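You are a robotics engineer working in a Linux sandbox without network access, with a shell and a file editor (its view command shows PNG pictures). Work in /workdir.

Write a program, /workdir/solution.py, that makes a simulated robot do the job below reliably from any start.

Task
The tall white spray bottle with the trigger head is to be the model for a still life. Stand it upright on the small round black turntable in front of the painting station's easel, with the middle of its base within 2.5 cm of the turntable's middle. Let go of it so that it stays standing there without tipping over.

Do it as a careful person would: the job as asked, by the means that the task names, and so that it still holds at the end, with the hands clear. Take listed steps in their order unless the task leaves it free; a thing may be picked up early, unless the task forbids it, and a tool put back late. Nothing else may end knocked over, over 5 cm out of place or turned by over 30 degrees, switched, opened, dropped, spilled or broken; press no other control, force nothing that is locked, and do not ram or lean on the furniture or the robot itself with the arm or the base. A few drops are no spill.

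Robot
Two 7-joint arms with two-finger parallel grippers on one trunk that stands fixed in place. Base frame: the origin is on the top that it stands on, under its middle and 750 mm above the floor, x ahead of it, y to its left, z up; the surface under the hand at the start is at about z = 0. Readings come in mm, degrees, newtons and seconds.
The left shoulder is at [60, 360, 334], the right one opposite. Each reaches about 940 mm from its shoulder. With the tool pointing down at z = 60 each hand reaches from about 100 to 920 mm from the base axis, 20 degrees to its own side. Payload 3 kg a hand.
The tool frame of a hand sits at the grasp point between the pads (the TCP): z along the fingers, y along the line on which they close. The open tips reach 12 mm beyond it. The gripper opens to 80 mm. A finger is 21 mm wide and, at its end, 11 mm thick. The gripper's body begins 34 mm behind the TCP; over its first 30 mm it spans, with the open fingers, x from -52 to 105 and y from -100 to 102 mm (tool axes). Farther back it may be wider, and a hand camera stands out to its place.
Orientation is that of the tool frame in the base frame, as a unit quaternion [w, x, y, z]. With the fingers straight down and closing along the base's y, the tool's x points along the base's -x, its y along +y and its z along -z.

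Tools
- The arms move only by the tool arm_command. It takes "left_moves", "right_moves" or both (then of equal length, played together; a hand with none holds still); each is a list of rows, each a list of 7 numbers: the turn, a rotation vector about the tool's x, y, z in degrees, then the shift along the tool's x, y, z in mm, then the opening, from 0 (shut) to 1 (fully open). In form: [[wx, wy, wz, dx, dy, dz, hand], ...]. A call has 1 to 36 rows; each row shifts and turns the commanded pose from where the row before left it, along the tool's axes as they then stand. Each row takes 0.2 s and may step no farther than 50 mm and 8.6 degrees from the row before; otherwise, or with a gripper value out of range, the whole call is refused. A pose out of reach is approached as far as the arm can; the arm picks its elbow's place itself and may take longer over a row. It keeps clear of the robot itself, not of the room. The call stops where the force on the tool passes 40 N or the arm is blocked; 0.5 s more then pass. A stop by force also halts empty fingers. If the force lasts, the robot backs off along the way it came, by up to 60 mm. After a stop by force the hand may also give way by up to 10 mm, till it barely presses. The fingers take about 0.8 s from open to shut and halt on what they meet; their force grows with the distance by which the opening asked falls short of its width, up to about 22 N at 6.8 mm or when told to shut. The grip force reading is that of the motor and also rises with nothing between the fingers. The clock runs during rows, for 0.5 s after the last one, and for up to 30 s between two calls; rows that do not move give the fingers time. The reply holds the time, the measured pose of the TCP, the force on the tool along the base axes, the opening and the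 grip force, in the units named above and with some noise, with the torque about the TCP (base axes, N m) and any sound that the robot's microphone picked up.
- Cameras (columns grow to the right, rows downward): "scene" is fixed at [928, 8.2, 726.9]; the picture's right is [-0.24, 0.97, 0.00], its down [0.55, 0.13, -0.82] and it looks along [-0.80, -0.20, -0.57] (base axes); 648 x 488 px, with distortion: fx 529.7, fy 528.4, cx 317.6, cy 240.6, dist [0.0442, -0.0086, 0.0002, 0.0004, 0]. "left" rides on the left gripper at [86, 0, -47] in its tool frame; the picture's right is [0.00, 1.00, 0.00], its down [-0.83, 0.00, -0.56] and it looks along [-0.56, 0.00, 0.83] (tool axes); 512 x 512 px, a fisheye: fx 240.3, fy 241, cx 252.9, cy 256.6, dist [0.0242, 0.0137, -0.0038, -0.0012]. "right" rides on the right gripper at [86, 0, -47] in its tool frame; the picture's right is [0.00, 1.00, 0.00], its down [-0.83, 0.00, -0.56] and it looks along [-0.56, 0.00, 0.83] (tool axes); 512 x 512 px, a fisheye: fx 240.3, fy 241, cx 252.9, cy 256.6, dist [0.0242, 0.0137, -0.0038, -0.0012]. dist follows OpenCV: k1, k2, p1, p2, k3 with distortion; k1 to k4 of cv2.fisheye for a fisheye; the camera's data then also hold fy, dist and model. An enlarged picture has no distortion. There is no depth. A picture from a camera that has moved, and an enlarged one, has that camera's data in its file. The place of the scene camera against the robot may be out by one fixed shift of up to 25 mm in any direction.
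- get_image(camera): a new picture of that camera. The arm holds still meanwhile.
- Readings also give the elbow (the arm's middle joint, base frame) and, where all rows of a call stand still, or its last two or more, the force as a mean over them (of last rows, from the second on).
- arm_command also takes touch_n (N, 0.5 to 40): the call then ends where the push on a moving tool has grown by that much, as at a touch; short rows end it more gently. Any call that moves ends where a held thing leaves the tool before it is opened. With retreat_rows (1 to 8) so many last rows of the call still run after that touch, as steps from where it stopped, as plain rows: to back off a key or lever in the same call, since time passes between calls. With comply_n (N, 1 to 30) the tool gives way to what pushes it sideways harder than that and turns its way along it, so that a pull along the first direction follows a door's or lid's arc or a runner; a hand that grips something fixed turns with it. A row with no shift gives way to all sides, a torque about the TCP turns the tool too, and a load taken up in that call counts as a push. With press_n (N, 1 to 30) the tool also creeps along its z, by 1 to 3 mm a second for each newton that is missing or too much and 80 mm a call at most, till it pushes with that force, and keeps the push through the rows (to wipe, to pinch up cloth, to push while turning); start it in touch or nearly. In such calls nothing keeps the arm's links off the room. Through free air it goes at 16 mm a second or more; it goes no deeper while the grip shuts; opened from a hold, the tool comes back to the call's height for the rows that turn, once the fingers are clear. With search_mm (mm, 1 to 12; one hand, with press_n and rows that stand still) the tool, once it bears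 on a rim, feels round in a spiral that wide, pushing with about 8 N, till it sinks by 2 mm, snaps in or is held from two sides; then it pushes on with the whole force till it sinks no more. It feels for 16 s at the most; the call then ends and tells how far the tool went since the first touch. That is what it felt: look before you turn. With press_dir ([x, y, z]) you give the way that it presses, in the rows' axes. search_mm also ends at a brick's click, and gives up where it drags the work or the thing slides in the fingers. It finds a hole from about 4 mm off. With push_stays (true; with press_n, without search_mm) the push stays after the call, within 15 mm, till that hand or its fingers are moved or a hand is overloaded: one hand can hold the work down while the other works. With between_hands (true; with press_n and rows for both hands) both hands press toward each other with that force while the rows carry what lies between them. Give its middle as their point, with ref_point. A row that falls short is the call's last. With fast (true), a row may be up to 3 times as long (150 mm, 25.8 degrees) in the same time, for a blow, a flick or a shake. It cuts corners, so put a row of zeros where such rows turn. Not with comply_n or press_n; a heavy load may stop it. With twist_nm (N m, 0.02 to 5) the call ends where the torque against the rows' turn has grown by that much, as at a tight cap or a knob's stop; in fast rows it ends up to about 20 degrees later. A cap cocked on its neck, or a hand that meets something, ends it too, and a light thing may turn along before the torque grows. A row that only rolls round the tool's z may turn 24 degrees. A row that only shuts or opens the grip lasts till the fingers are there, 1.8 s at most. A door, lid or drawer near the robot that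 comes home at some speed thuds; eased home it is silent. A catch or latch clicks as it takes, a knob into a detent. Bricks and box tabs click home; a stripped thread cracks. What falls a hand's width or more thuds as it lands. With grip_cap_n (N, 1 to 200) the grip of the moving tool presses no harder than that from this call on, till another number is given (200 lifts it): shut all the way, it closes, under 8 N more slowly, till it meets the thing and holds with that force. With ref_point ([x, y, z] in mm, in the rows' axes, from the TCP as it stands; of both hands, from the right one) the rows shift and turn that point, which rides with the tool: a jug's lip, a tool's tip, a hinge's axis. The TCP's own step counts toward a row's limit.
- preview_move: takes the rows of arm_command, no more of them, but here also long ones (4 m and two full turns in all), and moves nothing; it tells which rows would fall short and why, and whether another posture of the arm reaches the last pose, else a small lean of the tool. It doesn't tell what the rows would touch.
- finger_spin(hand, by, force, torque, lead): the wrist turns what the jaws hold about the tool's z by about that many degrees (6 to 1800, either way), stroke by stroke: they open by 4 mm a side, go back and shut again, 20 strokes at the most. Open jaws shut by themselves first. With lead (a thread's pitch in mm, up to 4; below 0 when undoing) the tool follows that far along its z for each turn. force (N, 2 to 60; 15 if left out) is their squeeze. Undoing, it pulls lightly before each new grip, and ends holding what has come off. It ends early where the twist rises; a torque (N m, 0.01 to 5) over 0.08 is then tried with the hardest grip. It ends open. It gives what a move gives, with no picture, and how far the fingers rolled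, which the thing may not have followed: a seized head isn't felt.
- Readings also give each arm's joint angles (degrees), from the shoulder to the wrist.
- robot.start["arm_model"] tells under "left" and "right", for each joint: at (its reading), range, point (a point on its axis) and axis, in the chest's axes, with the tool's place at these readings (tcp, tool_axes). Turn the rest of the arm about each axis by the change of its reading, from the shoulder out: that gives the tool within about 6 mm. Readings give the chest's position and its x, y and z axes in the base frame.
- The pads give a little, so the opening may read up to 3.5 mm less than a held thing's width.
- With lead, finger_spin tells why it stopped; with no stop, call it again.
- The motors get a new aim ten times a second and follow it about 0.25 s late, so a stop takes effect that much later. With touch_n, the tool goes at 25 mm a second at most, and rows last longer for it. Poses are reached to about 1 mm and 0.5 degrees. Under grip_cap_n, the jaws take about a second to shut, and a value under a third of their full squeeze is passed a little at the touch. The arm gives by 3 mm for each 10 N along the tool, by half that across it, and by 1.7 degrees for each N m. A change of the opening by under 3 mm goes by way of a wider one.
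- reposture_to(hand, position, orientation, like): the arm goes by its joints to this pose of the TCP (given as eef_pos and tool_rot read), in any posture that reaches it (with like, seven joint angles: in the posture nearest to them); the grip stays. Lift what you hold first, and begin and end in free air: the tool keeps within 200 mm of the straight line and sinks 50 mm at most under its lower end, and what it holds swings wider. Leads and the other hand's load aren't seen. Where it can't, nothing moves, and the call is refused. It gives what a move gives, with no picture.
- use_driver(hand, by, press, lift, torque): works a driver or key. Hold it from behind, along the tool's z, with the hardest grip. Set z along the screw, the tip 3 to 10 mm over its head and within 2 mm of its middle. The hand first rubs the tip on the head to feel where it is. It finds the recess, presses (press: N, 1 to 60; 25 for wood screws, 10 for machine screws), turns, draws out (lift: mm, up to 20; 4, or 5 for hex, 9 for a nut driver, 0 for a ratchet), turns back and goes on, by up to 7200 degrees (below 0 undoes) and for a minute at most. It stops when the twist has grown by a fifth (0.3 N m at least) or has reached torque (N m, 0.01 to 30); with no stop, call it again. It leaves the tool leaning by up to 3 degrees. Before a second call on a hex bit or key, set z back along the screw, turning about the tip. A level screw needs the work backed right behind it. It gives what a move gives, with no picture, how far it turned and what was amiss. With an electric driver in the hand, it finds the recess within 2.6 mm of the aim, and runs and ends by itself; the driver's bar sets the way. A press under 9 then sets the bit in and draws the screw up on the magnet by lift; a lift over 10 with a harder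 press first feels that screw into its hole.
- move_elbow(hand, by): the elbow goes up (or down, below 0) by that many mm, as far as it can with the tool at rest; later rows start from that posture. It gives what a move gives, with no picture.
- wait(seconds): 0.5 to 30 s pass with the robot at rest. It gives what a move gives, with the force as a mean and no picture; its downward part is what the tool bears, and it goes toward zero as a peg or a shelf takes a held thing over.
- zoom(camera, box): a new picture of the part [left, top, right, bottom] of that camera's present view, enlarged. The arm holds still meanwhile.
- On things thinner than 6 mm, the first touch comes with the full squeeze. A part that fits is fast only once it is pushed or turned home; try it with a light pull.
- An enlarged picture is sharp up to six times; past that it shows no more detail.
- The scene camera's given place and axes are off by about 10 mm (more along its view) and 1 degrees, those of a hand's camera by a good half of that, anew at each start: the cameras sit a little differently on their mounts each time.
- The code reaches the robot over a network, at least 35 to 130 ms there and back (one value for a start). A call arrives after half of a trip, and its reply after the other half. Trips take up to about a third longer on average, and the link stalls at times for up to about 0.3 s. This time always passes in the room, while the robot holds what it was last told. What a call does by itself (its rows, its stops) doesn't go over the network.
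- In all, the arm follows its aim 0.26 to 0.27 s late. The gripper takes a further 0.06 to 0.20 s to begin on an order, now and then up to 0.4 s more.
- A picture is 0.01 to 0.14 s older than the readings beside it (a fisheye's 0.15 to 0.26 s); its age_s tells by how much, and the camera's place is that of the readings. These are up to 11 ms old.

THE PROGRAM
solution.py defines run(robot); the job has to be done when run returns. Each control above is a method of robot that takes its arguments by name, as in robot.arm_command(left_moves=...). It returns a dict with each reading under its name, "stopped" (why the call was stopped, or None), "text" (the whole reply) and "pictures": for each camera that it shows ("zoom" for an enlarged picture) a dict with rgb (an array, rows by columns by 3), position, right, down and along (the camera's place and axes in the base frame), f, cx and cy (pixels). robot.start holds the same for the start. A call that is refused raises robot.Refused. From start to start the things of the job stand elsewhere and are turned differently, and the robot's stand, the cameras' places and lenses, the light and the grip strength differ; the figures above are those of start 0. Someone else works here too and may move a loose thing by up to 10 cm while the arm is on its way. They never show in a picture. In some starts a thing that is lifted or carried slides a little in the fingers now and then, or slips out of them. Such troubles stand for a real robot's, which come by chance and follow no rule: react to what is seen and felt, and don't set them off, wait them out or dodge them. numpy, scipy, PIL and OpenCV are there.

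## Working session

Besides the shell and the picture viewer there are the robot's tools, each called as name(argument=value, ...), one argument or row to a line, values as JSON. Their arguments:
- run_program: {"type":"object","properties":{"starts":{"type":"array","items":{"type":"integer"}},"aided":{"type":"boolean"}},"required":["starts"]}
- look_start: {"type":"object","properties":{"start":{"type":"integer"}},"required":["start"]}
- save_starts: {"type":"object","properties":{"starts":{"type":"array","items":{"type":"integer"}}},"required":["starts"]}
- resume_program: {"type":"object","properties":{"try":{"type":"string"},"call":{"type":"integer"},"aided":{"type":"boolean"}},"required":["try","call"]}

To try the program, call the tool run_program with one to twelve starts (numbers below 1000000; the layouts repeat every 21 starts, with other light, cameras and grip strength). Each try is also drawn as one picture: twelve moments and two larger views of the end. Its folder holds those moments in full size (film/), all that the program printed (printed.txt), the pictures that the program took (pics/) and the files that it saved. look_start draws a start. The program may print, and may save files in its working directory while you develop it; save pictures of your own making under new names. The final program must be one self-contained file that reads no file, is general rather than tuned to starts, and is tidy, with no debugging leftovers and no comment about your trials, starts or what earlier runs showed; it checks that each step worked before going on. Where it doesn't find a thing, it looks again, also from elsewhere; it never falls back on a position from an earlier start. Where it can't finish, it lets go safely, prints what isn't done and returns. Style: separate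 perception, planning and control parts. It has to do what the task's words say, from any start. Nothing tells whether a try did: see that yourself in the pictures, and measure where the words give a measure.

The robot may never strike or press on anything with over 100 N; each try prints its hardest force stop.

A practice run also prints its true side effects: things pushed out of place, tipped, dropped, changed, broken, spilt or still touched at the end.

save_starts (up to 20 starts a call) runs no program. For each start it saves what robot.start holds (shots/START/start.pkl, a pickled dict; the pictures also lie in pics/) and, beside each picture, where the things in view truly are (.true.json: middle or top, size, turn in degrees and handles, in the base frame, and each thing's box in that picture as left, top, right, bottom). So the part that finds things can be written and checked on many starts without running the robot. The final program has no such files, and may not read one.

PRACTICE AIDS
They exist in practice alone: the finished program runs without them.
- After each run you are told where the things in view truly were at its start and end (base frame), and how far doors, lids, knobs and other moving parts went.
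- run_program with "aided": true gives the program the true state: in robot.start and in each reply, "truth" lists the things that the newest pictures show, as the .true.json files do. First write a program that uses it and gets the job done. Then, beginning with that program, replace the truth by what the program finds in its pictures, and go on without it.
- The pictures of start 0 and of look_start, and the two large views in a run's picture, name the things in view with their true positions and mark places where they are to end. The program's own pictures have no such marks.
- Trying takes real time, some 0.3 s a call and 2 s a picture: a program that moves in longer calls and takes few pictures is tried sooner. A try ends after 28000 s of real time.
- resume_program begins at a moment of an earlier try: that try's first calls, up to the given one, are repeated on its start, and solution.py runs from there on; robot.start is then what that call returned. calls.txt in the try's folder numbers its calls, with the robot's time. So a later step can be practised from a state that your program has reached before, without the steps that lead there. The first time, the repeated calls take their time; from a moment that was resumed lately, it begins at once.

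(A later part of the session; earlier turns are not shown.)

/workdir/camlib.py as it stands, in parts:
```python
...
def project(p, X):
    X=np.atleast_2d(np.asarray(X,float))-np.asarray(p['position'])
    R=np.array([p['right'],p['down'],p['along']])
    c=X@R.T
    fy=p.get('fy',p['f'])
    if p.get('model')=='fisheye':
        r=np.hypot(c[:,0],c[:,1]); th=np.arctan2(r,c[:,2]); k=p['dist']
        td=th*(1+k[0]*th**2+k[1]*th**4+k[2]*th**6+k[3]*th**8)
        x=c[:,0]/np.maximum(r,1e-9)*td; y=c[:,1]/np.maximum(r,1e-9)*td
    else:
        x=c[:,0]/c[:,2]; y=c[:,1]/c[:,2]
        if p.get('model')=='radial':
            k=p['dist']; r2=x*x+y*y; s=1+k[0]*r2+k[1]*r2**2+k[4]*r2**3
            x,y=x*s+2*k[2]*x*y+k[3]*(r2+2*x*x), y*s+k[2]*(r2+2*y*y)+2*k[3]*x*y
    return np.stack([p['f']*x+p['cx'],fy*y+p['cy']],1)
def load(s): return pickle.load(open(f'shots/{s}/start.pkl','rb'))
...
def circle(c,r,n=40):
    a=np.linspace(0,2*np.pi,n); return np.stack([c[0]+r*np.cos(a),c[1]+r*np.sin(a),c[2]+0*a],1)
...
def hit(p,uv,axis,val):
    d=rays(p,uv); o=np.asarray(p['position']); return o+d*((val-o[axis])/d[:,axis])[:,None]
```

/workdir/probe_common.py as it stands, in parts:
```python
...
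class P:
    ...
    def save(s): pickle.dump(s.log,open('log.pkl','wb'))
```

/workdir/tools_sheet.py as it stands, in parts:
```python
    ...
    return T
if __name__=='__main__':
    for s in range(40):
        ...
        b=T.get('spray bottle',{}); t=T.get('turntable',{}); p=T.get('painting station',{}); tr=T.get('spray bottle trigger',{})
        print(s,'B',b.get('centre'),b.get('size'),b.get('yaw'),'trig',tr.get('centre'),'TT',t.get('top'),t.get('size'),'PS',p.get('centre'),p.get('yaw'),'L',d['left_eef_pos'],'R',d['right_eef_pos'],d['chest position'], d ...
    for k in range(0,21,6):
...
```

View /workdir/tmp/a.png

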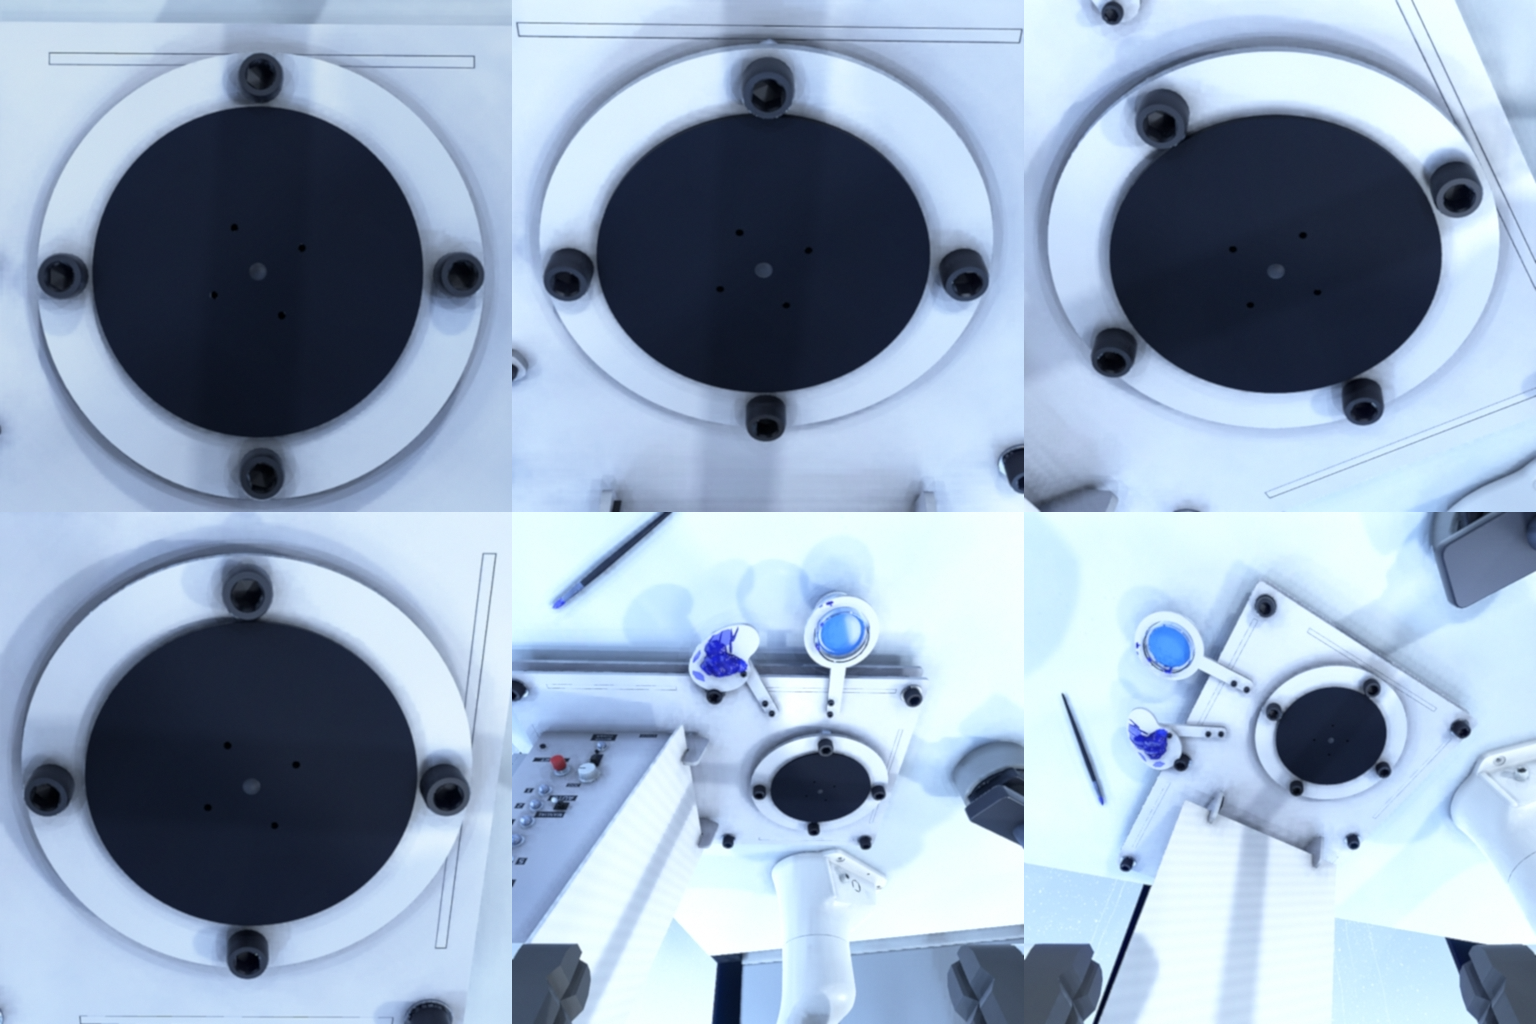

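View /workdir/tmp/b.png

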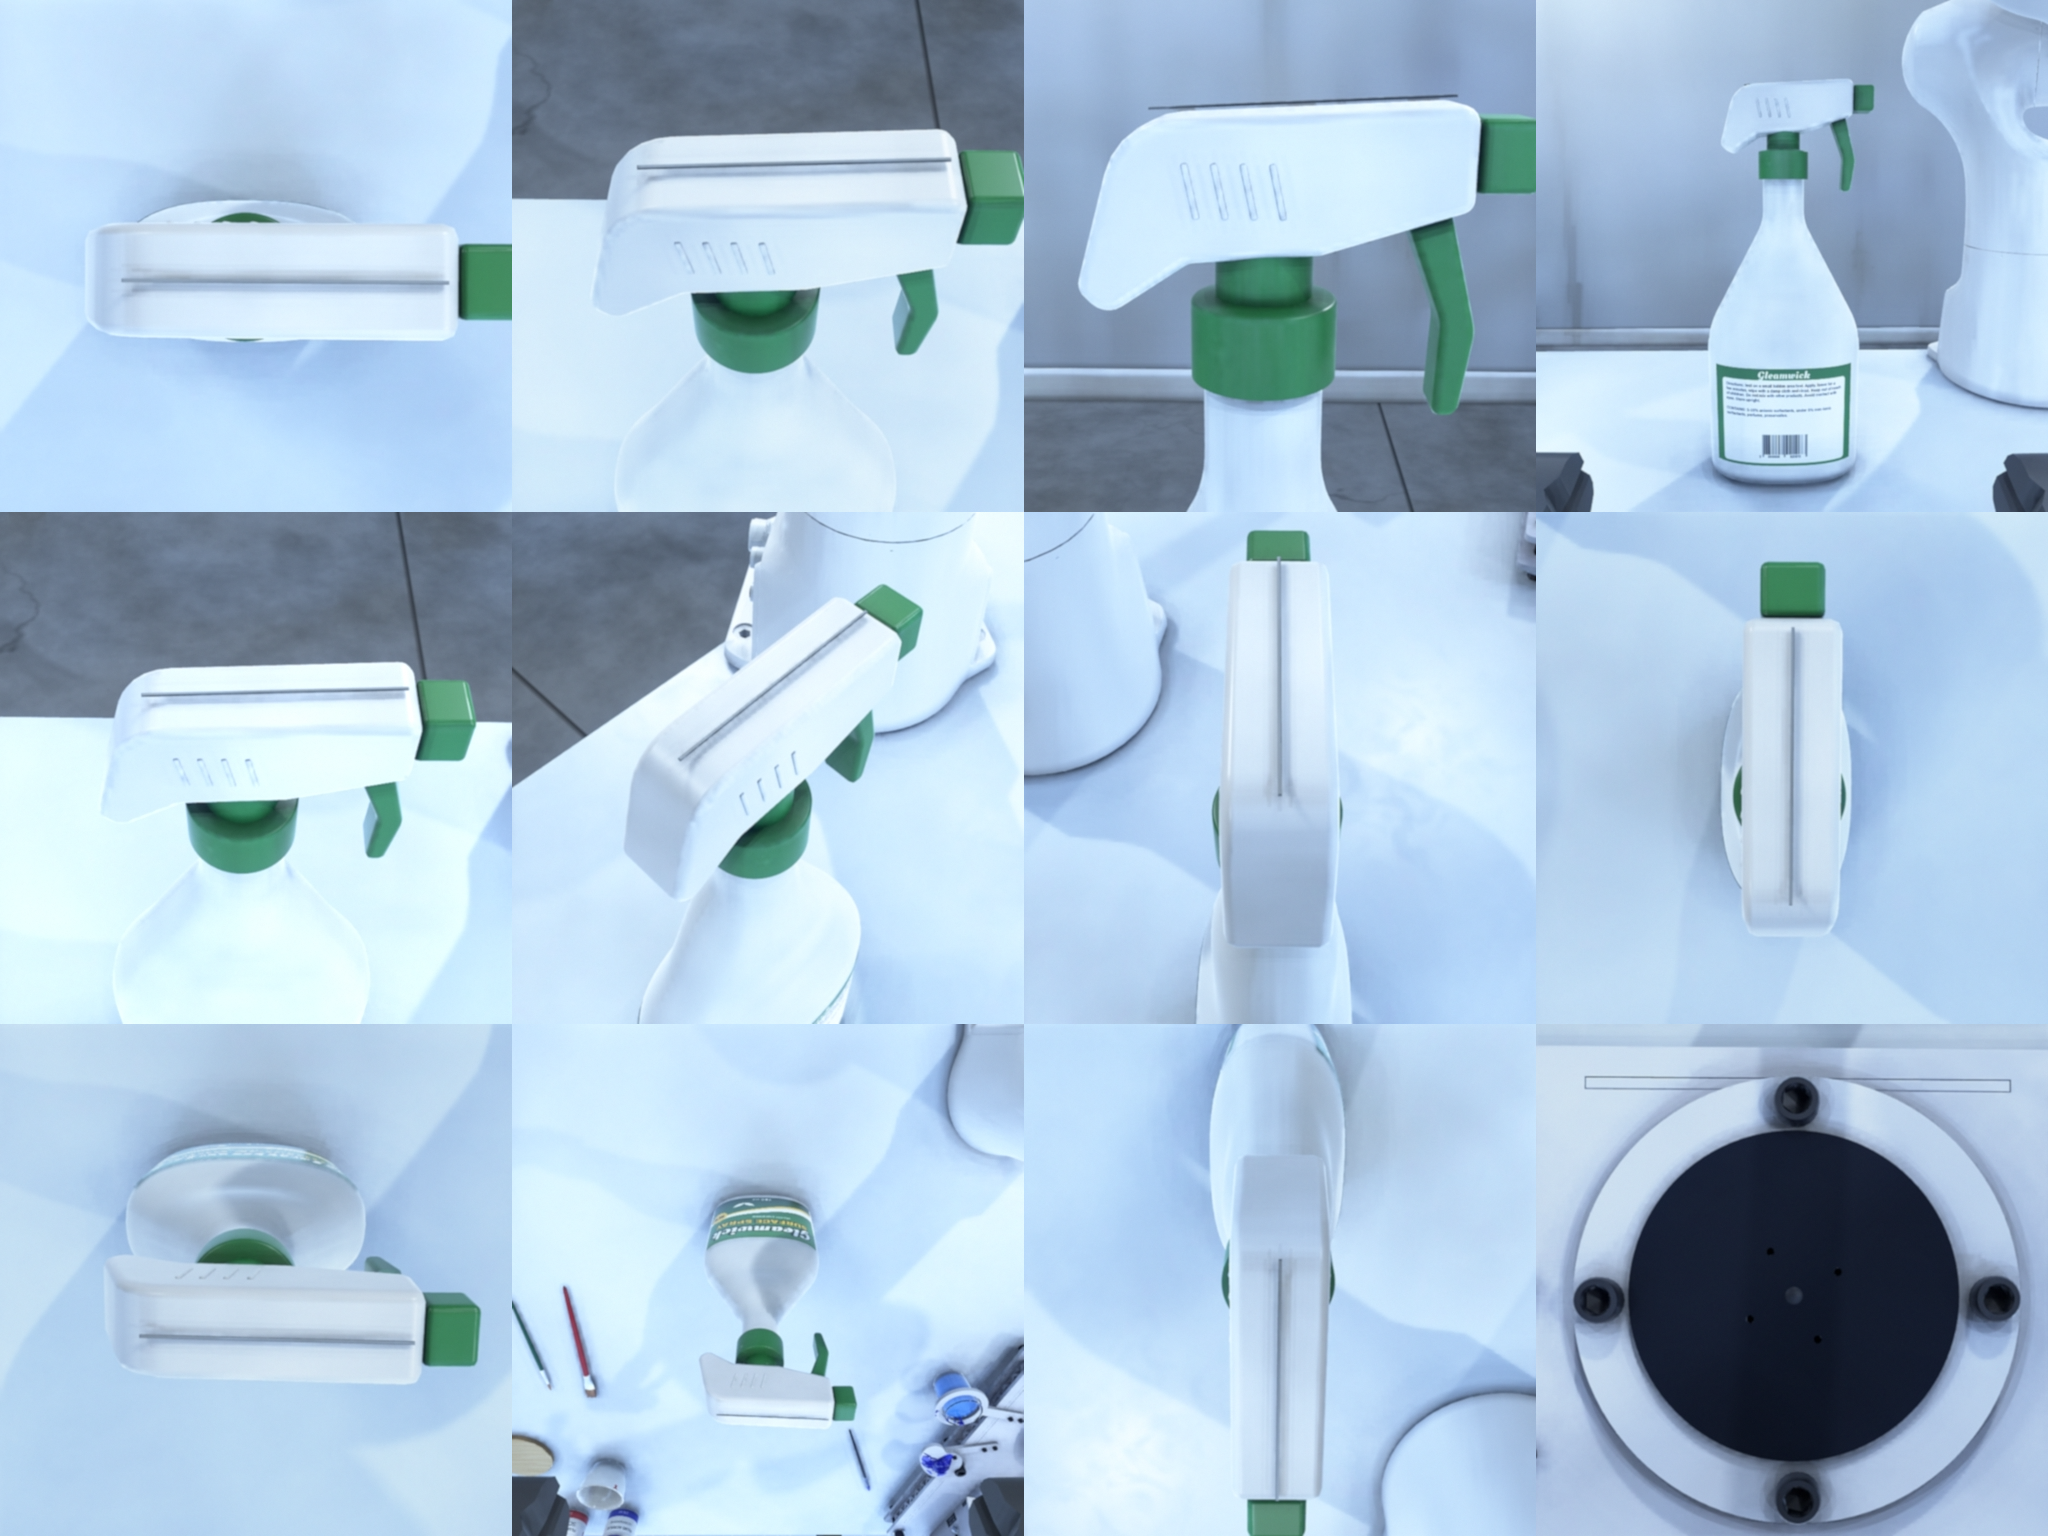

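```bash
cd /workdir; cat > calib0.py <<'E'
from camlib import *
from scipy.optimize import least_squares
from scipy.ndimage import map_coordinates
from scipy.spatial.transform import Rotation as Rot
np.set_printoptions(precision=2,suppress=True)
def corrected(p,c):
    R=np.array([p['right'],p['down'],p['along']]); q=dict(p)
    q['position']=np.asarray(p['position'])+c[:3]@R
    R2=Rot.from_rotvec(np.radians(c[3:])).as_matrix().T@R
    q['right'],q['down'],q['along']=R2; return q
def edges(p,c,r,span=9):
    g=p['rgb'].astype(float).mean(2); a=np.linspace(0,2*np.pi,120,endpoint=False); s=np.linspace(-span,span,61)
    X=np.array(c)+ (r+s[None,:,None])*np.stack([np.cos(a),np.sin(a),0*a],1)[:,None]
    uv=project(p,X.reshape(-1,3)).reshape(120,61,2); v=map_coordinates(g,[uv[...,1],uv[...,0]],order=1,cval=np.nan)
    out=[]
    for i in range(120):
        if np.isnan(v[i]).any(): continue
        lo,hi=v[i,:8].mean(),v[i,-8:].mean()
        if hi<2*lo or hi-lo<50: continue
        k=np.argmax(v[i]>(lo+hi)/2); f=((lo+hi)/2-v[i,k-1])/(v[i,k]-v[i,k-1]); out.append(uv[i,k-1]+f*(uv[i,k]-uv[i,k-1]))
    return np.array(out)
def fit(P,c0,free=True):
    x=np.r_[c0,65,np.zeros(6),3,0]
    for it,span in enumerate([14,7,6]):
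        E=[edges(corrected(p,x[4:10]),x[:3],x[3],span) for p in P]
        def res(x):
            o=[]
            for p,e in zip(P,E):
                q=corrected(p,x[4:10]); a=np.linalg.norm(hit(q,e,2,x[2])[:,:2]-x[:2],axis=1); b=np.linalg.norm(hit(q,e,2,x[2]-x[10])[:,:2]-x[:2],axis=1)
                o.append((np.minimum(a,b)-x[3])*p['f']/np.linalg.norm(q['position']-x[:3])-x[11])
            return np.concatenate(o+[x[4:7]/5*.3,x[7:10]/.6*.3])
        r=least_squares(res,x,loss='soft_l1',f_scale=.3); x=r.x
    print(x,np.median(abs(r.fun)),[len(e) for e in E]); return x
if __name__=='__main__':
    log=pickle.load(open('runs/005_start0/log.pkl','rb'))
    Z=[r['pictures']['zoom'] for r in log[1:] if 'zoom' in r['pictures']]
    F=[r['pictures']['right'] for r in log[1:] if 'right' in r['pictures']]
    x=fit(Z[:6],[225,109,65]); fit(F[:6],[225,109,65]); fit(F[:3],[225,109,65]);x2=fit(Z[:6]+F[:6],[225,109,65])
    np.save('tmp/c5.npy',x2)
    log=pickle.load(open('runs/004_start1/log.pkl','rb'))
    F=[r['pictures']['left'] for r in log[1:] if 'left' in r['pictures']]
    x=fit([F[i] for i in (0,2,3,4,5,6,7)],[436,-82,65]); np.save('tmp/c4.npy',x)
E
python3 calib0.py
```

```text
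[224.96 110.1   63.59  64.66  -0.87  -3.3   10.44   0.44   0.43  -0.51
   3.84  -0.98] 0.2636615952972503 [105, 103, 104, 104, 102, 104]
[224.77 110.12  63.75  64.15  -1.26  -2.51  12.35   0.45   0.61  -0.39
   2.52  -0.68] 0.07654343670166885 [105, 104, 103, 104, 103, 106]Traceback (most recent call last):
  File "/workdir/calib0.py", line 38, in <module>
    x=fit(Z[:6],[225,109,65]); fit(F[:6],[225,109,65]); fit(F[:3],[225,109,65]);x2=fit(Z[:6]+F[:6],[225,109,65])
                                                        ~~~^^^^^^^^^^^^^^^^^^^^
  File "/workdir/calib0.py", line 32, in fit
    r=least_squares(res,x,loss='soft_l1',f_scale=.3); x=r.x
    return func(*args, **kwargs)
    vector_fun = VectorFunction(
        fun_wrapped,
    ...<6 lines>...
        workers=workers
    )
    self._update_fun()
    ~~~~~~~~~~~~~~~~^^
    self.f = self.fun_wrapped(xp_copy(self.x))
             ~~~~~~~~~~~~~~~~^^^^^^^^^^^^^^^^^
    return np.atleast_1d(self.fun(x))
                         ~~~~~~~~^^^
    return self.f(x, *self.args, **self.kwargs)
           ~~~~~~^^^^^^^^^^^^^^^^^^^^^^^^^^^^^^
  File "/workdir/calib0.py", line 29, in res
    q=corrected(p,x[4:10]); a=np.linalg.norm(hit(q,e,2,x[2])[:,:2]-x[:2],axis=1); b=np.linalg.norm(hit(q,e,2,x[2]-x[10])[:,:2]-x[:2],axis=1)
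                                             ~~~^^^^^^^^^^^^
  File "/workdir/camlib.py", line 38, in hit
    d=rays(p,uv); o=np.asarray(p['position']); return o+d*((val-o[axis])/d[:,axis])[:,None]
  File "/workdir/camlib.py", line 25, in rays
    x=(uv[:,0]-p['cx'])/p['f']; y=(uv[:,1]-p['cy'])/fy
       ~~^^^^^
IndexError: index 0 is out of bounds for axis 1 with size 0
```

```bash
cd /workdir; cat > calib1.py <<'E'
from calib0 import *
def cor2(p,c):
    q=corrected(p,c[:6]); q['f']=p['f']*(1+c[6]/100); q['fy']=p.get('fy',p['f'])*(1+c[6]/100)
    s=p['f']/240.3; q['cx']=p['cx']+c[7]*s; q['cy']=p['cy']+c[8]*s; return q
def fit2(P,c0,wf=1,wc=1):
    x=np.r_[c0,65,3,0,np.zeros(9)]
    for it,span in enumerate([20,9,6]):
        E=[edges(cor2(p,x[6:]),x[:3],x[3],span) for p in P]
        def res(x):
            o=[]
            for p,e in zip(P,E):
                if len(e)<10: continue
                q=cor2(p,x[6:]); a=np.linalg.norm(hit(q,e,2,x[2])[:,:2]-x[:2],axis=1); b=np.linalg.norm(hit(q,e,2,x[2]-x[4])[:,:2]-x[:2],axis=1)
                o.append(((np.minimum(a,b)-x[3])*p['f']/np.linalg.norm(q['position']-x[:3])-x[5])*240/p['f'])
            return np.concatenate(o+[x[6:9]/8*.3,x[9:12]/.6*.3,x[12:13]*wf,x[13:]*wc])
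        r=least_squares(res,x,loss='soft_l1',f_scale=.2); x=r.x
    print(x,np.median(abs(r.fun)).round(3),[len(e) for e in E]); return x
if __name__=='__main__':
    log=pickle.load(open('runs/005_start0/log.pkl','rb'))
    Z=[r['pictures']['zoom'] for r in log[1:] if 'zoom' in r['pictures']]
    F=[r['pictures']['right'] for r in log[1:] if 'right' in r['pictures']]
    for wf,wc in ((100,100),(.1,100),(.1,.1)):
        print(wf,wc)
        fit2(Z[:6],[225,109,65],wf,wc); fit2(F[:6],[225,109,65],wf,wc)
        x=fit2(F[:6]+Z[:6],[225,109,65],wf,wc)
    np.save('tmp/c5.npy',x)
    log=pickle.load(open('runs/004_start1/log.pkl','rb'))
    F=[r['pictures']['left'] for r in log[1:] if 'left' in r['pictures']]
    for wf,wc in ((100,100),(.1,100),(.1,.1)):
        x=fit2([F[i] for i in (0,2,3,4,5,6,7)],[436,-82,65],wf,wc); np.save('tmp/c4.npy',x)
E
python3 calib1.py
```

```text
100 100
[225.02 110.09  63.5   64.49   3.62  -0.9   -1.19  -3.19  11.39   0.46
   0.48  -0.48   0.    -0.    -0.  ] 0.101 [105, 103, 104, 104, 103, 104]
[224.77 110.13  63.75  64.07   2.53  -0.62  -1.32  -2.53  12.46   0.44
   0.63  -0.4    0.    -0.     0.  ] 0.073 [105, 104, 103, 104, 103, 106]
[224.94 110.12  63.78  64.69   3.13  -0.91  -0.67  -2.68  10.96   0.46
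   0.46  -0.5    0.    -0.    -0.  ] 0.161 [106, 103, 103, 104, 103, 105, 105, 103, 103, 103, 101, 104]
0.1 100
[227.76 120.8   48.41  51.5    0.     1.07 -49.84  -4.85  -3.48  -0.97
   7.77   2.31  75.65  -0.    -0.  ] 0.21 [21, 28, 11, 9, 30, 9]
[224.76 110.86  53.2  314.33   3.13 -34.66   0.    -0.    -0.    -0.
  -0.     0.    -0.     0.    -0.  ] 0.0 [0, 0, 1, 2, 0, 3]
[224.98 110.11  63.67  64.66   3.03  -0.95  -1.25  -2.75   8.61   0.44
   0.55  -0.53   0.86  -0.    -0.  ] 0.155 [106, 103, 103, 104, 103, 104, 105, 103, 103, 103, 101, 104]
0.1 0.1
[224.85 110.02  60.25  35.4   -2.63  64.38  -1.71  -0.6   -8.21   0.23
   0.34  -1.06   9.51  -0.98   2.83] 0.041 [116, 112, 112, 111, 1, 6]
[224.76 110.86  53.19 314.33   3.13 -34.66  -0.    -0.    -0.     0.
   0.    -0.    -0.     0.    -0.  ] 0.0 [0, 0, 1, 2, 0, 3]
[224.92 110.1   63.95  64.1    2.93  -0.69  -1.05  -2.82  15.63   3.09
  -1.16  -0.6   -1.06  -7.1  -11.23] 0.115 [106, 104, 103, 104, 105, 106, 105, 104, 102, 103, 103, 105]
[438.42 -83.55  71.9   64.68   4.69  -0.71   0.55  -0.99  -7.08  -1.56
   0.24   0.88  -0.    -0.    -0.  ] 0.131 [104, 104, 104, 103, 102, 104, 103]
[438.47 -83.5   70.63  64.69   4.59  -0.68   0.31  -1.12  -0.76  -1.51
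   0.32   0.8   -1.15  -0.    -0.  ] 0.139 [104, 104, 103, 102, 104, 104, 104]
[438.47 -83.55  70.22  64.92   4.91  -0.78  -0.54  -1.73  -0.12  -1.16
   0.17   0.79  -1.21  -0.97  -1.59] 0.135 [104, 104, 103, 102, 104, 104, 103]
```

```bash
cd /workdir; cat > meas.py <<'E'
from calib1 import *
log=pickle.load(open('runs/005_start0/log.pkl','rb'))
Z=[r['pictures']['zoom'] for r in log[1:] if 'zoom' in r['pictures']]
c=np.array([-1.19,-3.19,11.39,0.46,0.48,-0.48])
Z=[corrected(p,c) for p in Z]
B=np.array([332,-428,0.]); U=np.array([-1,1,0])/2**.5; V=np.array([-1,-1,0])/2**.5; W=np.array([0,0,1.])
def rect(p,o,a,b,ra,rb,k):
    A,Bq=np.meshgrid(np.arange(ra[0],ra[1],1/k),np.arange(rb[1],rb[0],-1/k))
    X=o+A[...,None]*a+Bq[...,None]*b; uv=project(p,X.reshape(-1,3)).reshape(A.shape+(2,)).astype(np.float32)
    im=cv2.remap(p['rgb'],uv[...,0],uv[...,1],cv2.INTER_LINEAR)
    for g in range(-300,400,10):
        if ra[0]<g<ra[1]:
            x=int((g-ra[0])*k); im[:,x]=im[:,x]*.6+np.array([100,0,0]); cv2.putText(im,str(g),(x-8,10),0,.35,(200,0,0))
        if rb[0]<g<rb[1]:
            y=int((rb[1]-g)*k); im[y]=im[y]*.6+np.array([100,0,0]); cv2.putText(im,str(g),(0,y+4),0,.35,(200,0,0))
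    return im
if __name__=='__main__':
    for i in range(6,17): print(i,(Z[i]['position']-B)@np.array([U,V,W]).T)
    a=rect(Z[8],B,U,W,(-55,80),(180,280),6); b=rect(Z[13],B+268*W,U,V,(-55,80),(-25,25),6)
    c_=rect(Z[9],B,U,W,(-75,85),(-15,285),3); d=rect(Z[9],B-26*V,U,W,(-75,85),(-15,285),3)
    Image.fromarray(np.hstack([np.vstack([a,b]),c_,d])).save('tmp/a.png')
E
python3 meas.py
```

```text
6 [ -1.92   5.24 439.59]
7 [  -0.89 -119.8   400.44]
8 [  -1.95 -181.28  280.84]
9 [  -1.16 -295.67  207.67]
10 [  -1.49 -138.5   424.57]
11 [-97.35 -94.99 426.25]
12 [-120.07    2.08  402.04]
13 [  3.64   3.04 469.09]
14 [ -1.98  60.69 462.48]
15 [  0.21 210.46 438.  ]
16 [-102.21   -0.72  447.11]
```

View /workdir/tmp/a.png

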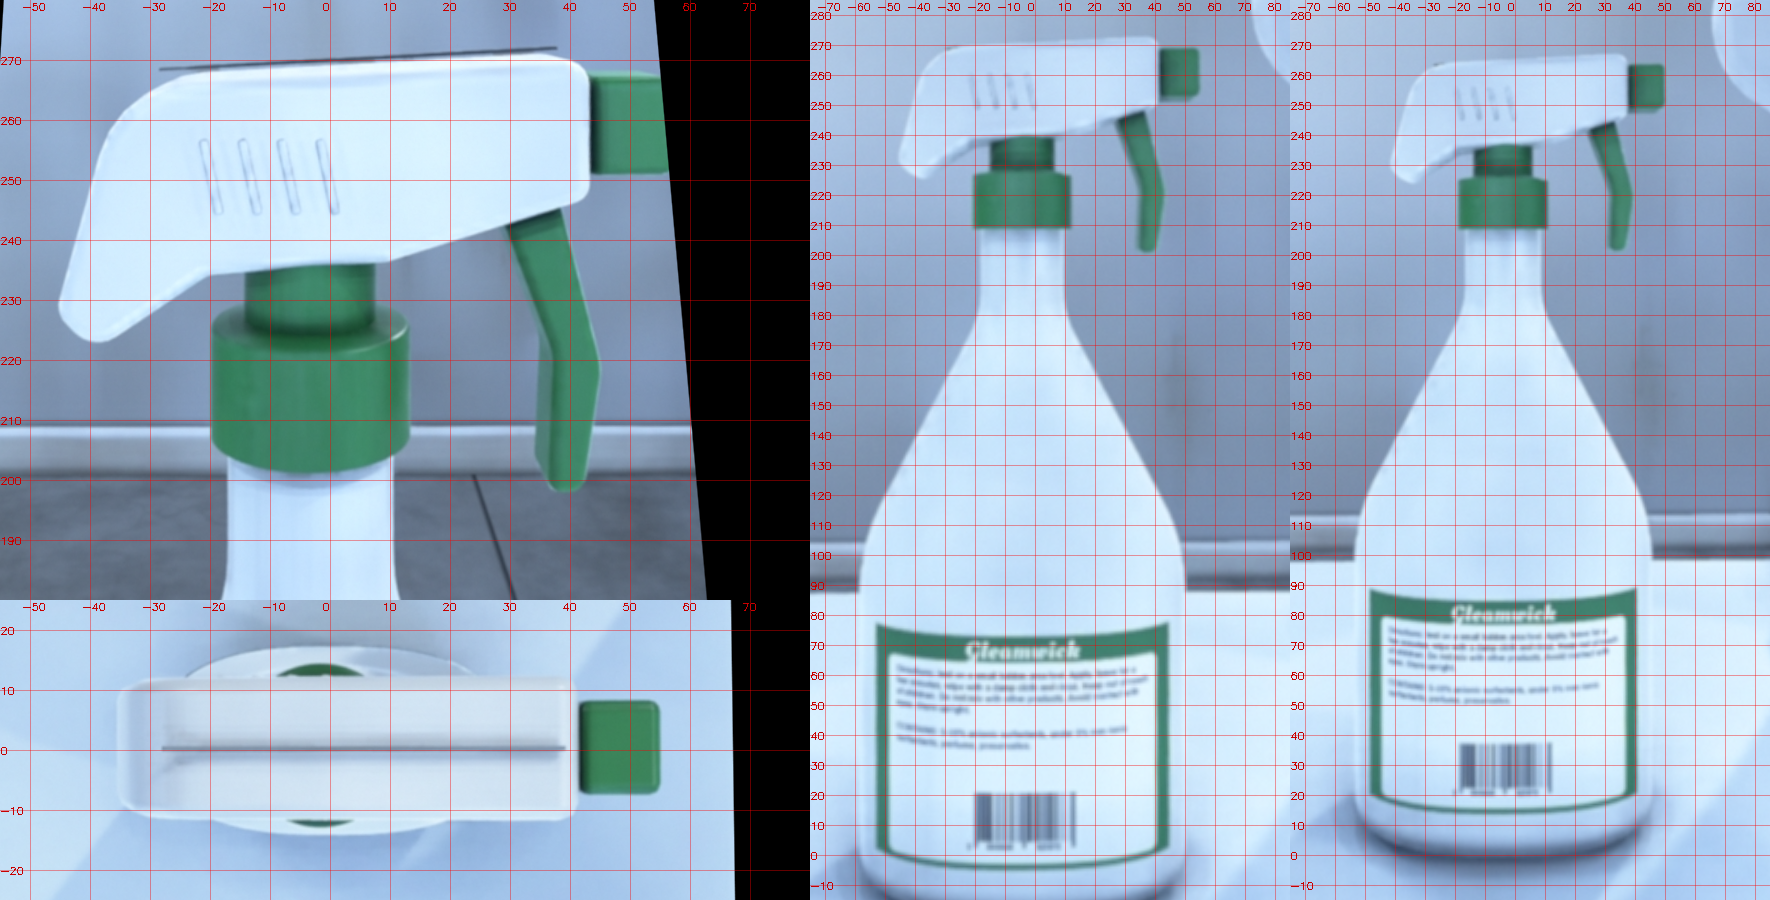

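```bash
cd /workdir; cat > meas2.py <<'E'
from meas import *
log=pickle.load(open('runs/004_start1/log.pkl','rb'))
F=[r['pictures']['left'] for r in log[1:] if 'left' in r['pictures']]
F=[corrected(p,np.array([0.55,-0.99,-7.08,-1.56,0.24,0.88])) for p in F]
O=np.zeros(3); X=np.array([1.,0,0]); Y=np.array([0,1.,0])
def rect2(p,o,a,b,ra,rb,k,g0=50):
    A,Bq=np.meshgrid(np.arange(ra[0],ra[1],1/k),np.arange(rb[1],rb[0],-1/k))
    Xx=o+A[...,None]*a+Bq[...,None]*b; uv=project(p,Xx.reshape(-1,3)).reshape(A.shape+(2,)).astype(np.float32)
    im=cv2.remap(p['rgb'],uv[...,0],uv[...,1],cv2.INTER_LINEAR)
    for g in range(-1500,1500,g0):
        if ra[0]<g<ra[1]:
            x=int((g-ra[0])*k); im[:,x]=im[:,x]*.6+np.array([100,0,0]); cv2.putText(im,str(g),(x-8,10),0,.35,(200,0,0))
        if rb[0]<g<rb[1]:
            y=int((rb[1]-g)*k); im[y]=im[y]*.6+np.array([100,0,0]); cv2.putText(im,str(g),(0,y+4),0,.35,(200,0,0))
    return im
if __name__=='__main__':
    a=rect2(F[1],O,X,Y,(-250,850),(-650,550),.8)
    b=rect2(F[0],O,X,W,(-250,150),(-50,550),1.6)
    T=np.array([225,110,0.]); e=np.array([np.cos(np.radians(30)),np.sin(np.radians(30)),0]); n=np.cross(W,e)
    c=rect2(Z[5],T+45*W,e,n,(-160,400),(-260,220),2)
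    d=rect2(Z[4],T,e,W,(-160,400),(-30,450),2)
    Image.fromarray(np.hstack([a,b])).save('tmp/a.png');Image.fromarray(np.hstack([c,d])).save('tmp/b.png')
    print(F[0]['position'],Z[4]['position'],Z[5]['position'])
E
python3 meas2.py
```

```text
[350.29 201.48 614.07] [ 465.4  -165.58  399.62] [ 167.66 -108.45  451.09]
```

View /workdir/tmp/a.png

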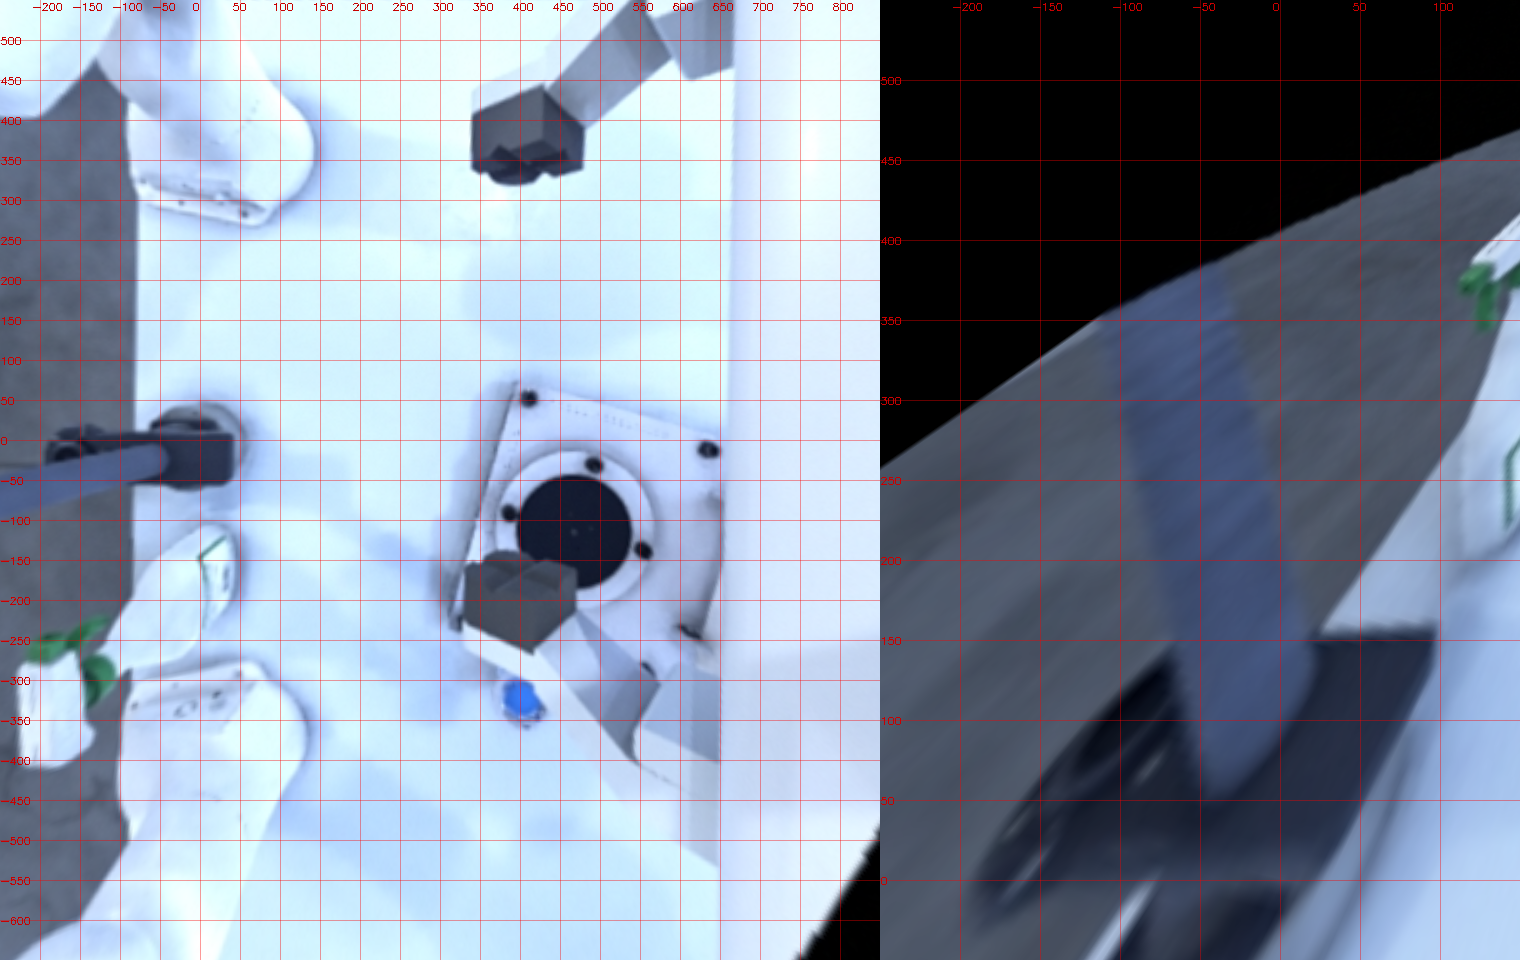

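View /workdir/tmp/b.png

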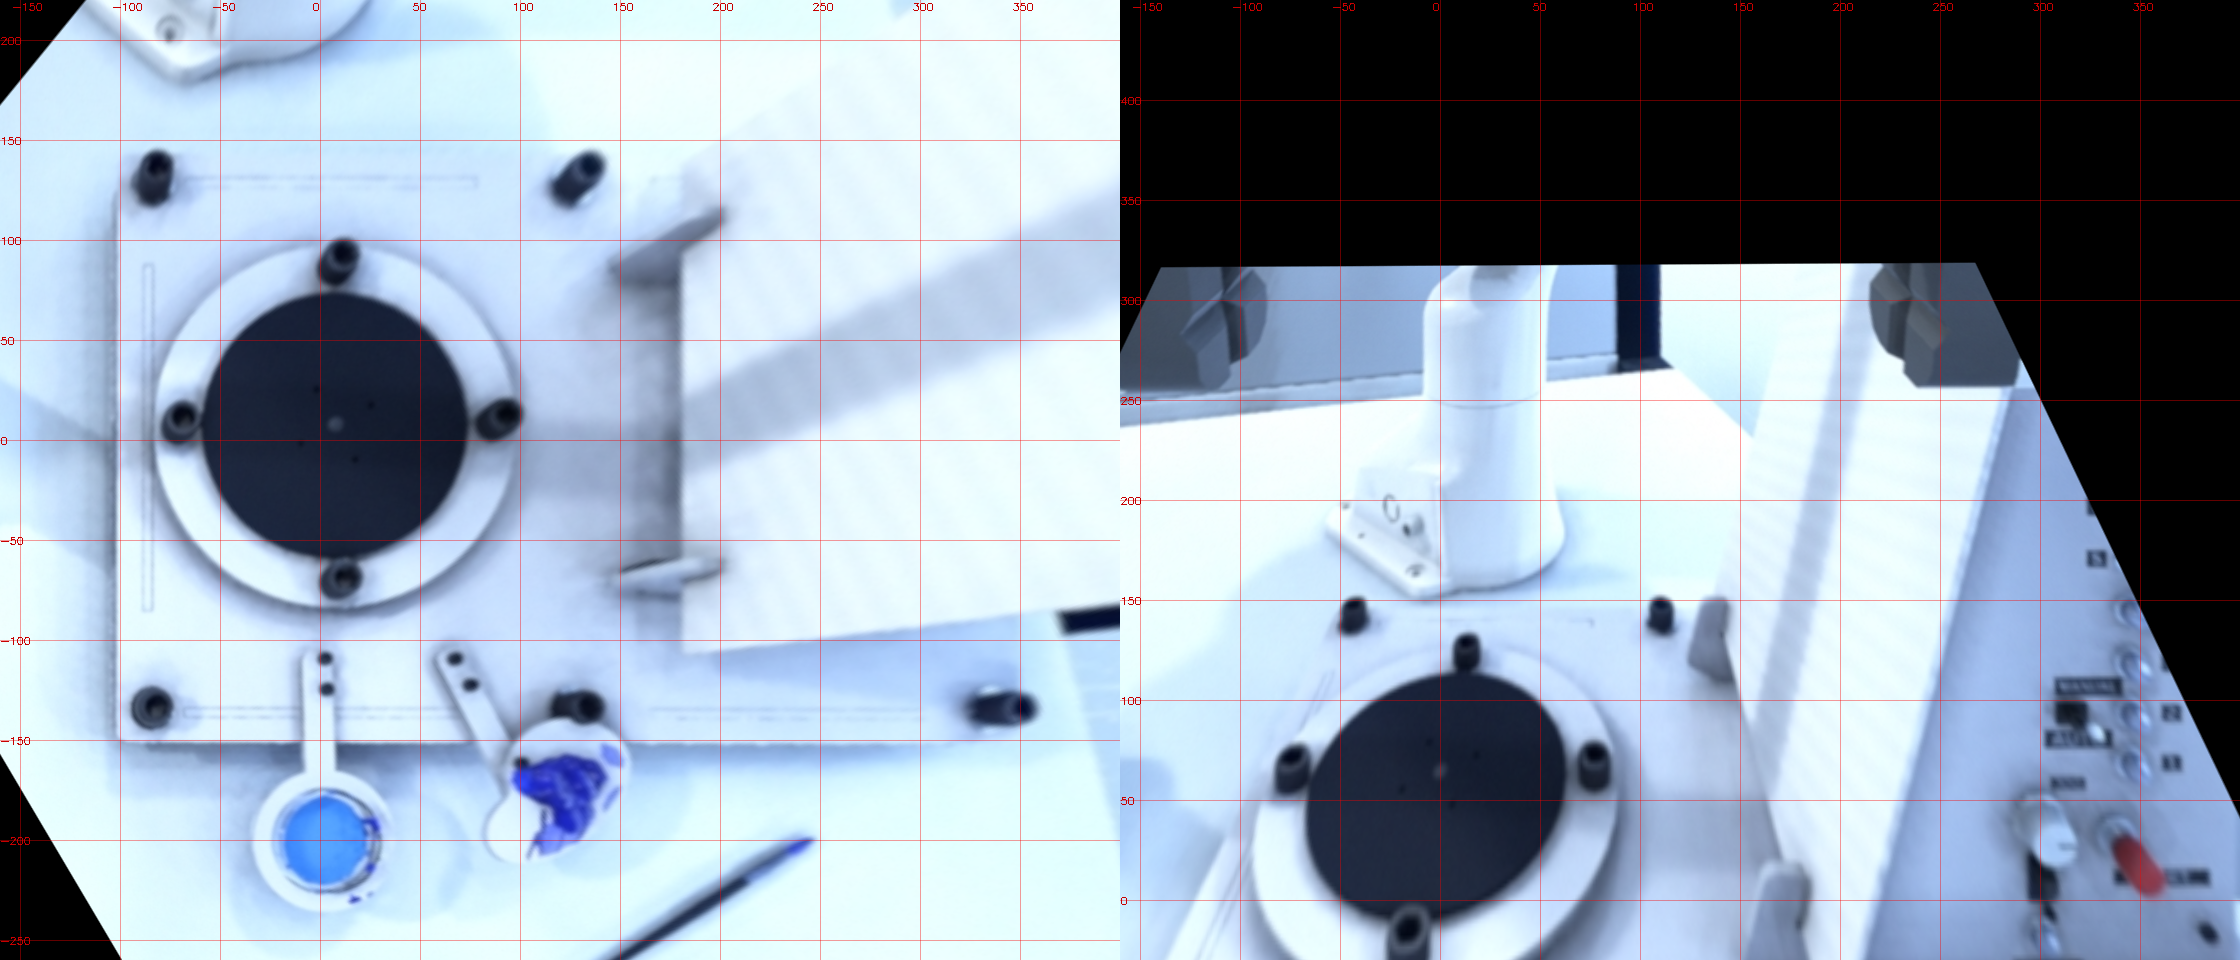

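```bash
mkdir -p /workdir/src; cd /workdir; cat > src/plan0.py <<'E'
import itertools
import numpy as np
from scipy.spatial.transform import Rotation

HANDS = ('left', 'right')
UP = np.array([0.0, 0.0, 1.0])

def heading_vector(degrees):
    a = np.radians(degrees)
    return np.stack([np.cos(a), np.sin(a), np.zeros_like(a)], -1)

def turn_matrix(axis, degrees):
    """Rotation matrices about one unit axis, for any array of angles."""
    k = np.cross(np.eye(3), axis)
    a = np.radians(np.asarray(degrees, float))[..., None, None]
    return np.eye(3) + np.sin(a) * k + (1 - np.cos(a)) * (k @ k)

def tool_axes(pose):
    pose = np.asarray(pose, float)
    return turn_matrix(UP, pose[..., 3]) @ turn_matrix([0, 1.0, 0], 180 + pose[..., 4])

LINK_BALLS = {
    0: [(0, -65, 0, 62), (0, 0, -130, 62)],
    1: [(0, 65, 0, 62), (0, 30, 70, 58), (0, 0, 130, 58), (0, 0, 185, 58)],
    2: [(0, 0, 240, 58), (45, 35, 285, 55), (82, 55, 316, 56)],
    3: [(82, -55, 316, 56), (45, -30, 355, 55), (0, 0, 400, 58)],
    4: [(0, 0, 460, 58), (0, 25, 510, 52), (0, 70, 565, 38), (0, 85, 625, 38), (0, 75, 700, 54)],
    5: [(0, 0, 700, 54), (-88, 0, 665, 54), (-88, 0, 715, 56), (-45, 0, 700, 54)],
}
TOOL_BALLS = [(0, 0, -135, 52), (-45, 45, -125, 36), (86, 0, -50, 26), (52, 0, -78, 18), (-34, 0, -62, 28),
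              (0, -60, -105, 24)] + [(0, y, -66, 37) for y in (-72, -36, 0, 36, 72)]
FINGER_BALLS = [(0, 46, 0, 15), (0, -46, 0, 15), (0, 54, -22, 16), (0, -54, -22, 16)]

class Arm:
    def __init__(self, start, hand):
        model = start['arm_model'][hand]
        chest, axes = np.array(start['chest position']), np.array(start['chest axes'])
        self.limits = np.array(model['range'])
        self.points = np.array(model['point']) @ axes + chest
        self.axes = np.array(model['axis']) @ axes
        self.axes /= np.linalg.norm(self.axes, axis=1, keepdims=True)
        self.reading = np.array(model['at'])
        self.tcp = np.array(model['tcp']) @ axes + chest
        self.tool = (np.array(model['tool_axes']) @ axes).T
        self.shoulder = self.points[0]
        turns, shifts = self.links(np.zeros((1, 7)))
        balls = [(link, *((self.shoulder + b[:3] - shifts[0, link]) @ turns[0, link]), b[3])
                 for link, group in LINK_BALLS.items() for b in group]
        balls += [(6, *(self.tcp + self.tool @ b[:3]), b[3]) for b in TOOL_BALLS + FINGER_BALLS]
        balls = np.array(balls)
        self.ball_link, self.ball_centre, self.ball_radius = balls[:, 0].astype(int), balls[:, 1:4], balls[:, 4]

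    def links(self, q):
        turn, shift = np.eye(3)[None], np.zeros((1, 3))
        turns, shifts = [], []
        for i in range(7):
            joint = turn_matrix(self.axes[i], q[:, i] - self.reading[i])
            shift = shift + (turn @ (self.points[i] - joint @ self.points[i])[..., None])[..., 0]
            turn = turn @ joint
            turns.append(turn)
            shifts.append(shift)
        return np.stack(turns, 1), np.stack(shifts, 1)

    def balls(self, q):
        turns, shifts = self.links(q)
        return (turns[:, self.ball_link] @ self.ball_centre[..., None])[..., 0] + shifts[:, self.ball_link]

    def step(self, q, poses):
        """The least change of the joints that brings the tool to the poses, and what is left of the way."""
        goal = tool_axes(poses)
        for _ in range(2):
            turns, shifts = self.links(q)
            axes = (turns @ self.axes[..., None])[..., 0]
            points = (turns @ self.points[..., None])[..., 0] + shifts
            tcp = turns[:, 6] @ self.tcp + shifts[:, 6]
            turn_left = 0.5 * np.cross(turns[:, 6] @ self.tool, goal, axis=1).sum(2)
            error = np.concatenate([(poses[:, :3] - tcp) / 1000, turn_left], 1)
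            jacobian = np.concatenate([np.cross(axes, tcp[:, None] - points) / 1000, axes], 2)
            gram = jacobian.transpose(0, 2, 1) @ jacobian + 1e-5 * np.eye(6)
            q = q + np.degrees(jacobian @ np.linalg.solve(gram, error[..., None]))[..., 0].clip(-25, 25)
        return q, 1000 * np.linalg.norm(error[:, :3], axis=1)
E
python3 -c "
import sys; sys.path.insert(0,'src')
from plan0 import *
from camlib import *
ims=[]
for s in [16,21,7,2]:
    st=load(s); p=st['pictures']['scene']; im=cv2.resize(p['rgb'],None,fx=1.5,fy=1.5)
    for h in HANDS:
        a=Arm(st,h); B=a.balls(np.array([st[h+'_joint angles']]))[0]
        for b,r in zip(B,a.ball_radius):
            d=(b-p['position'])@p['along']
            if d<100: continue
            u=project(p,b)[0]*1.5; cv2.circle(im,(int(u[0]),int(u[1])),int(1.5*r*p['f']/d),(255,0,0),1)
    ims.append(im)
print(tool_axes([0,0,0,0,20]))
Image.fromarray(np.vstack([np.hstack(ims[:2]),np.hstack(ims[2:])])).save('tmp/a.png')
"
```

```text
[[-0.93969262  0.         -0.34202014]
 [ 0.          1.          0.        ]
 [ 0.34202014  0.         -0.93969262]]
```

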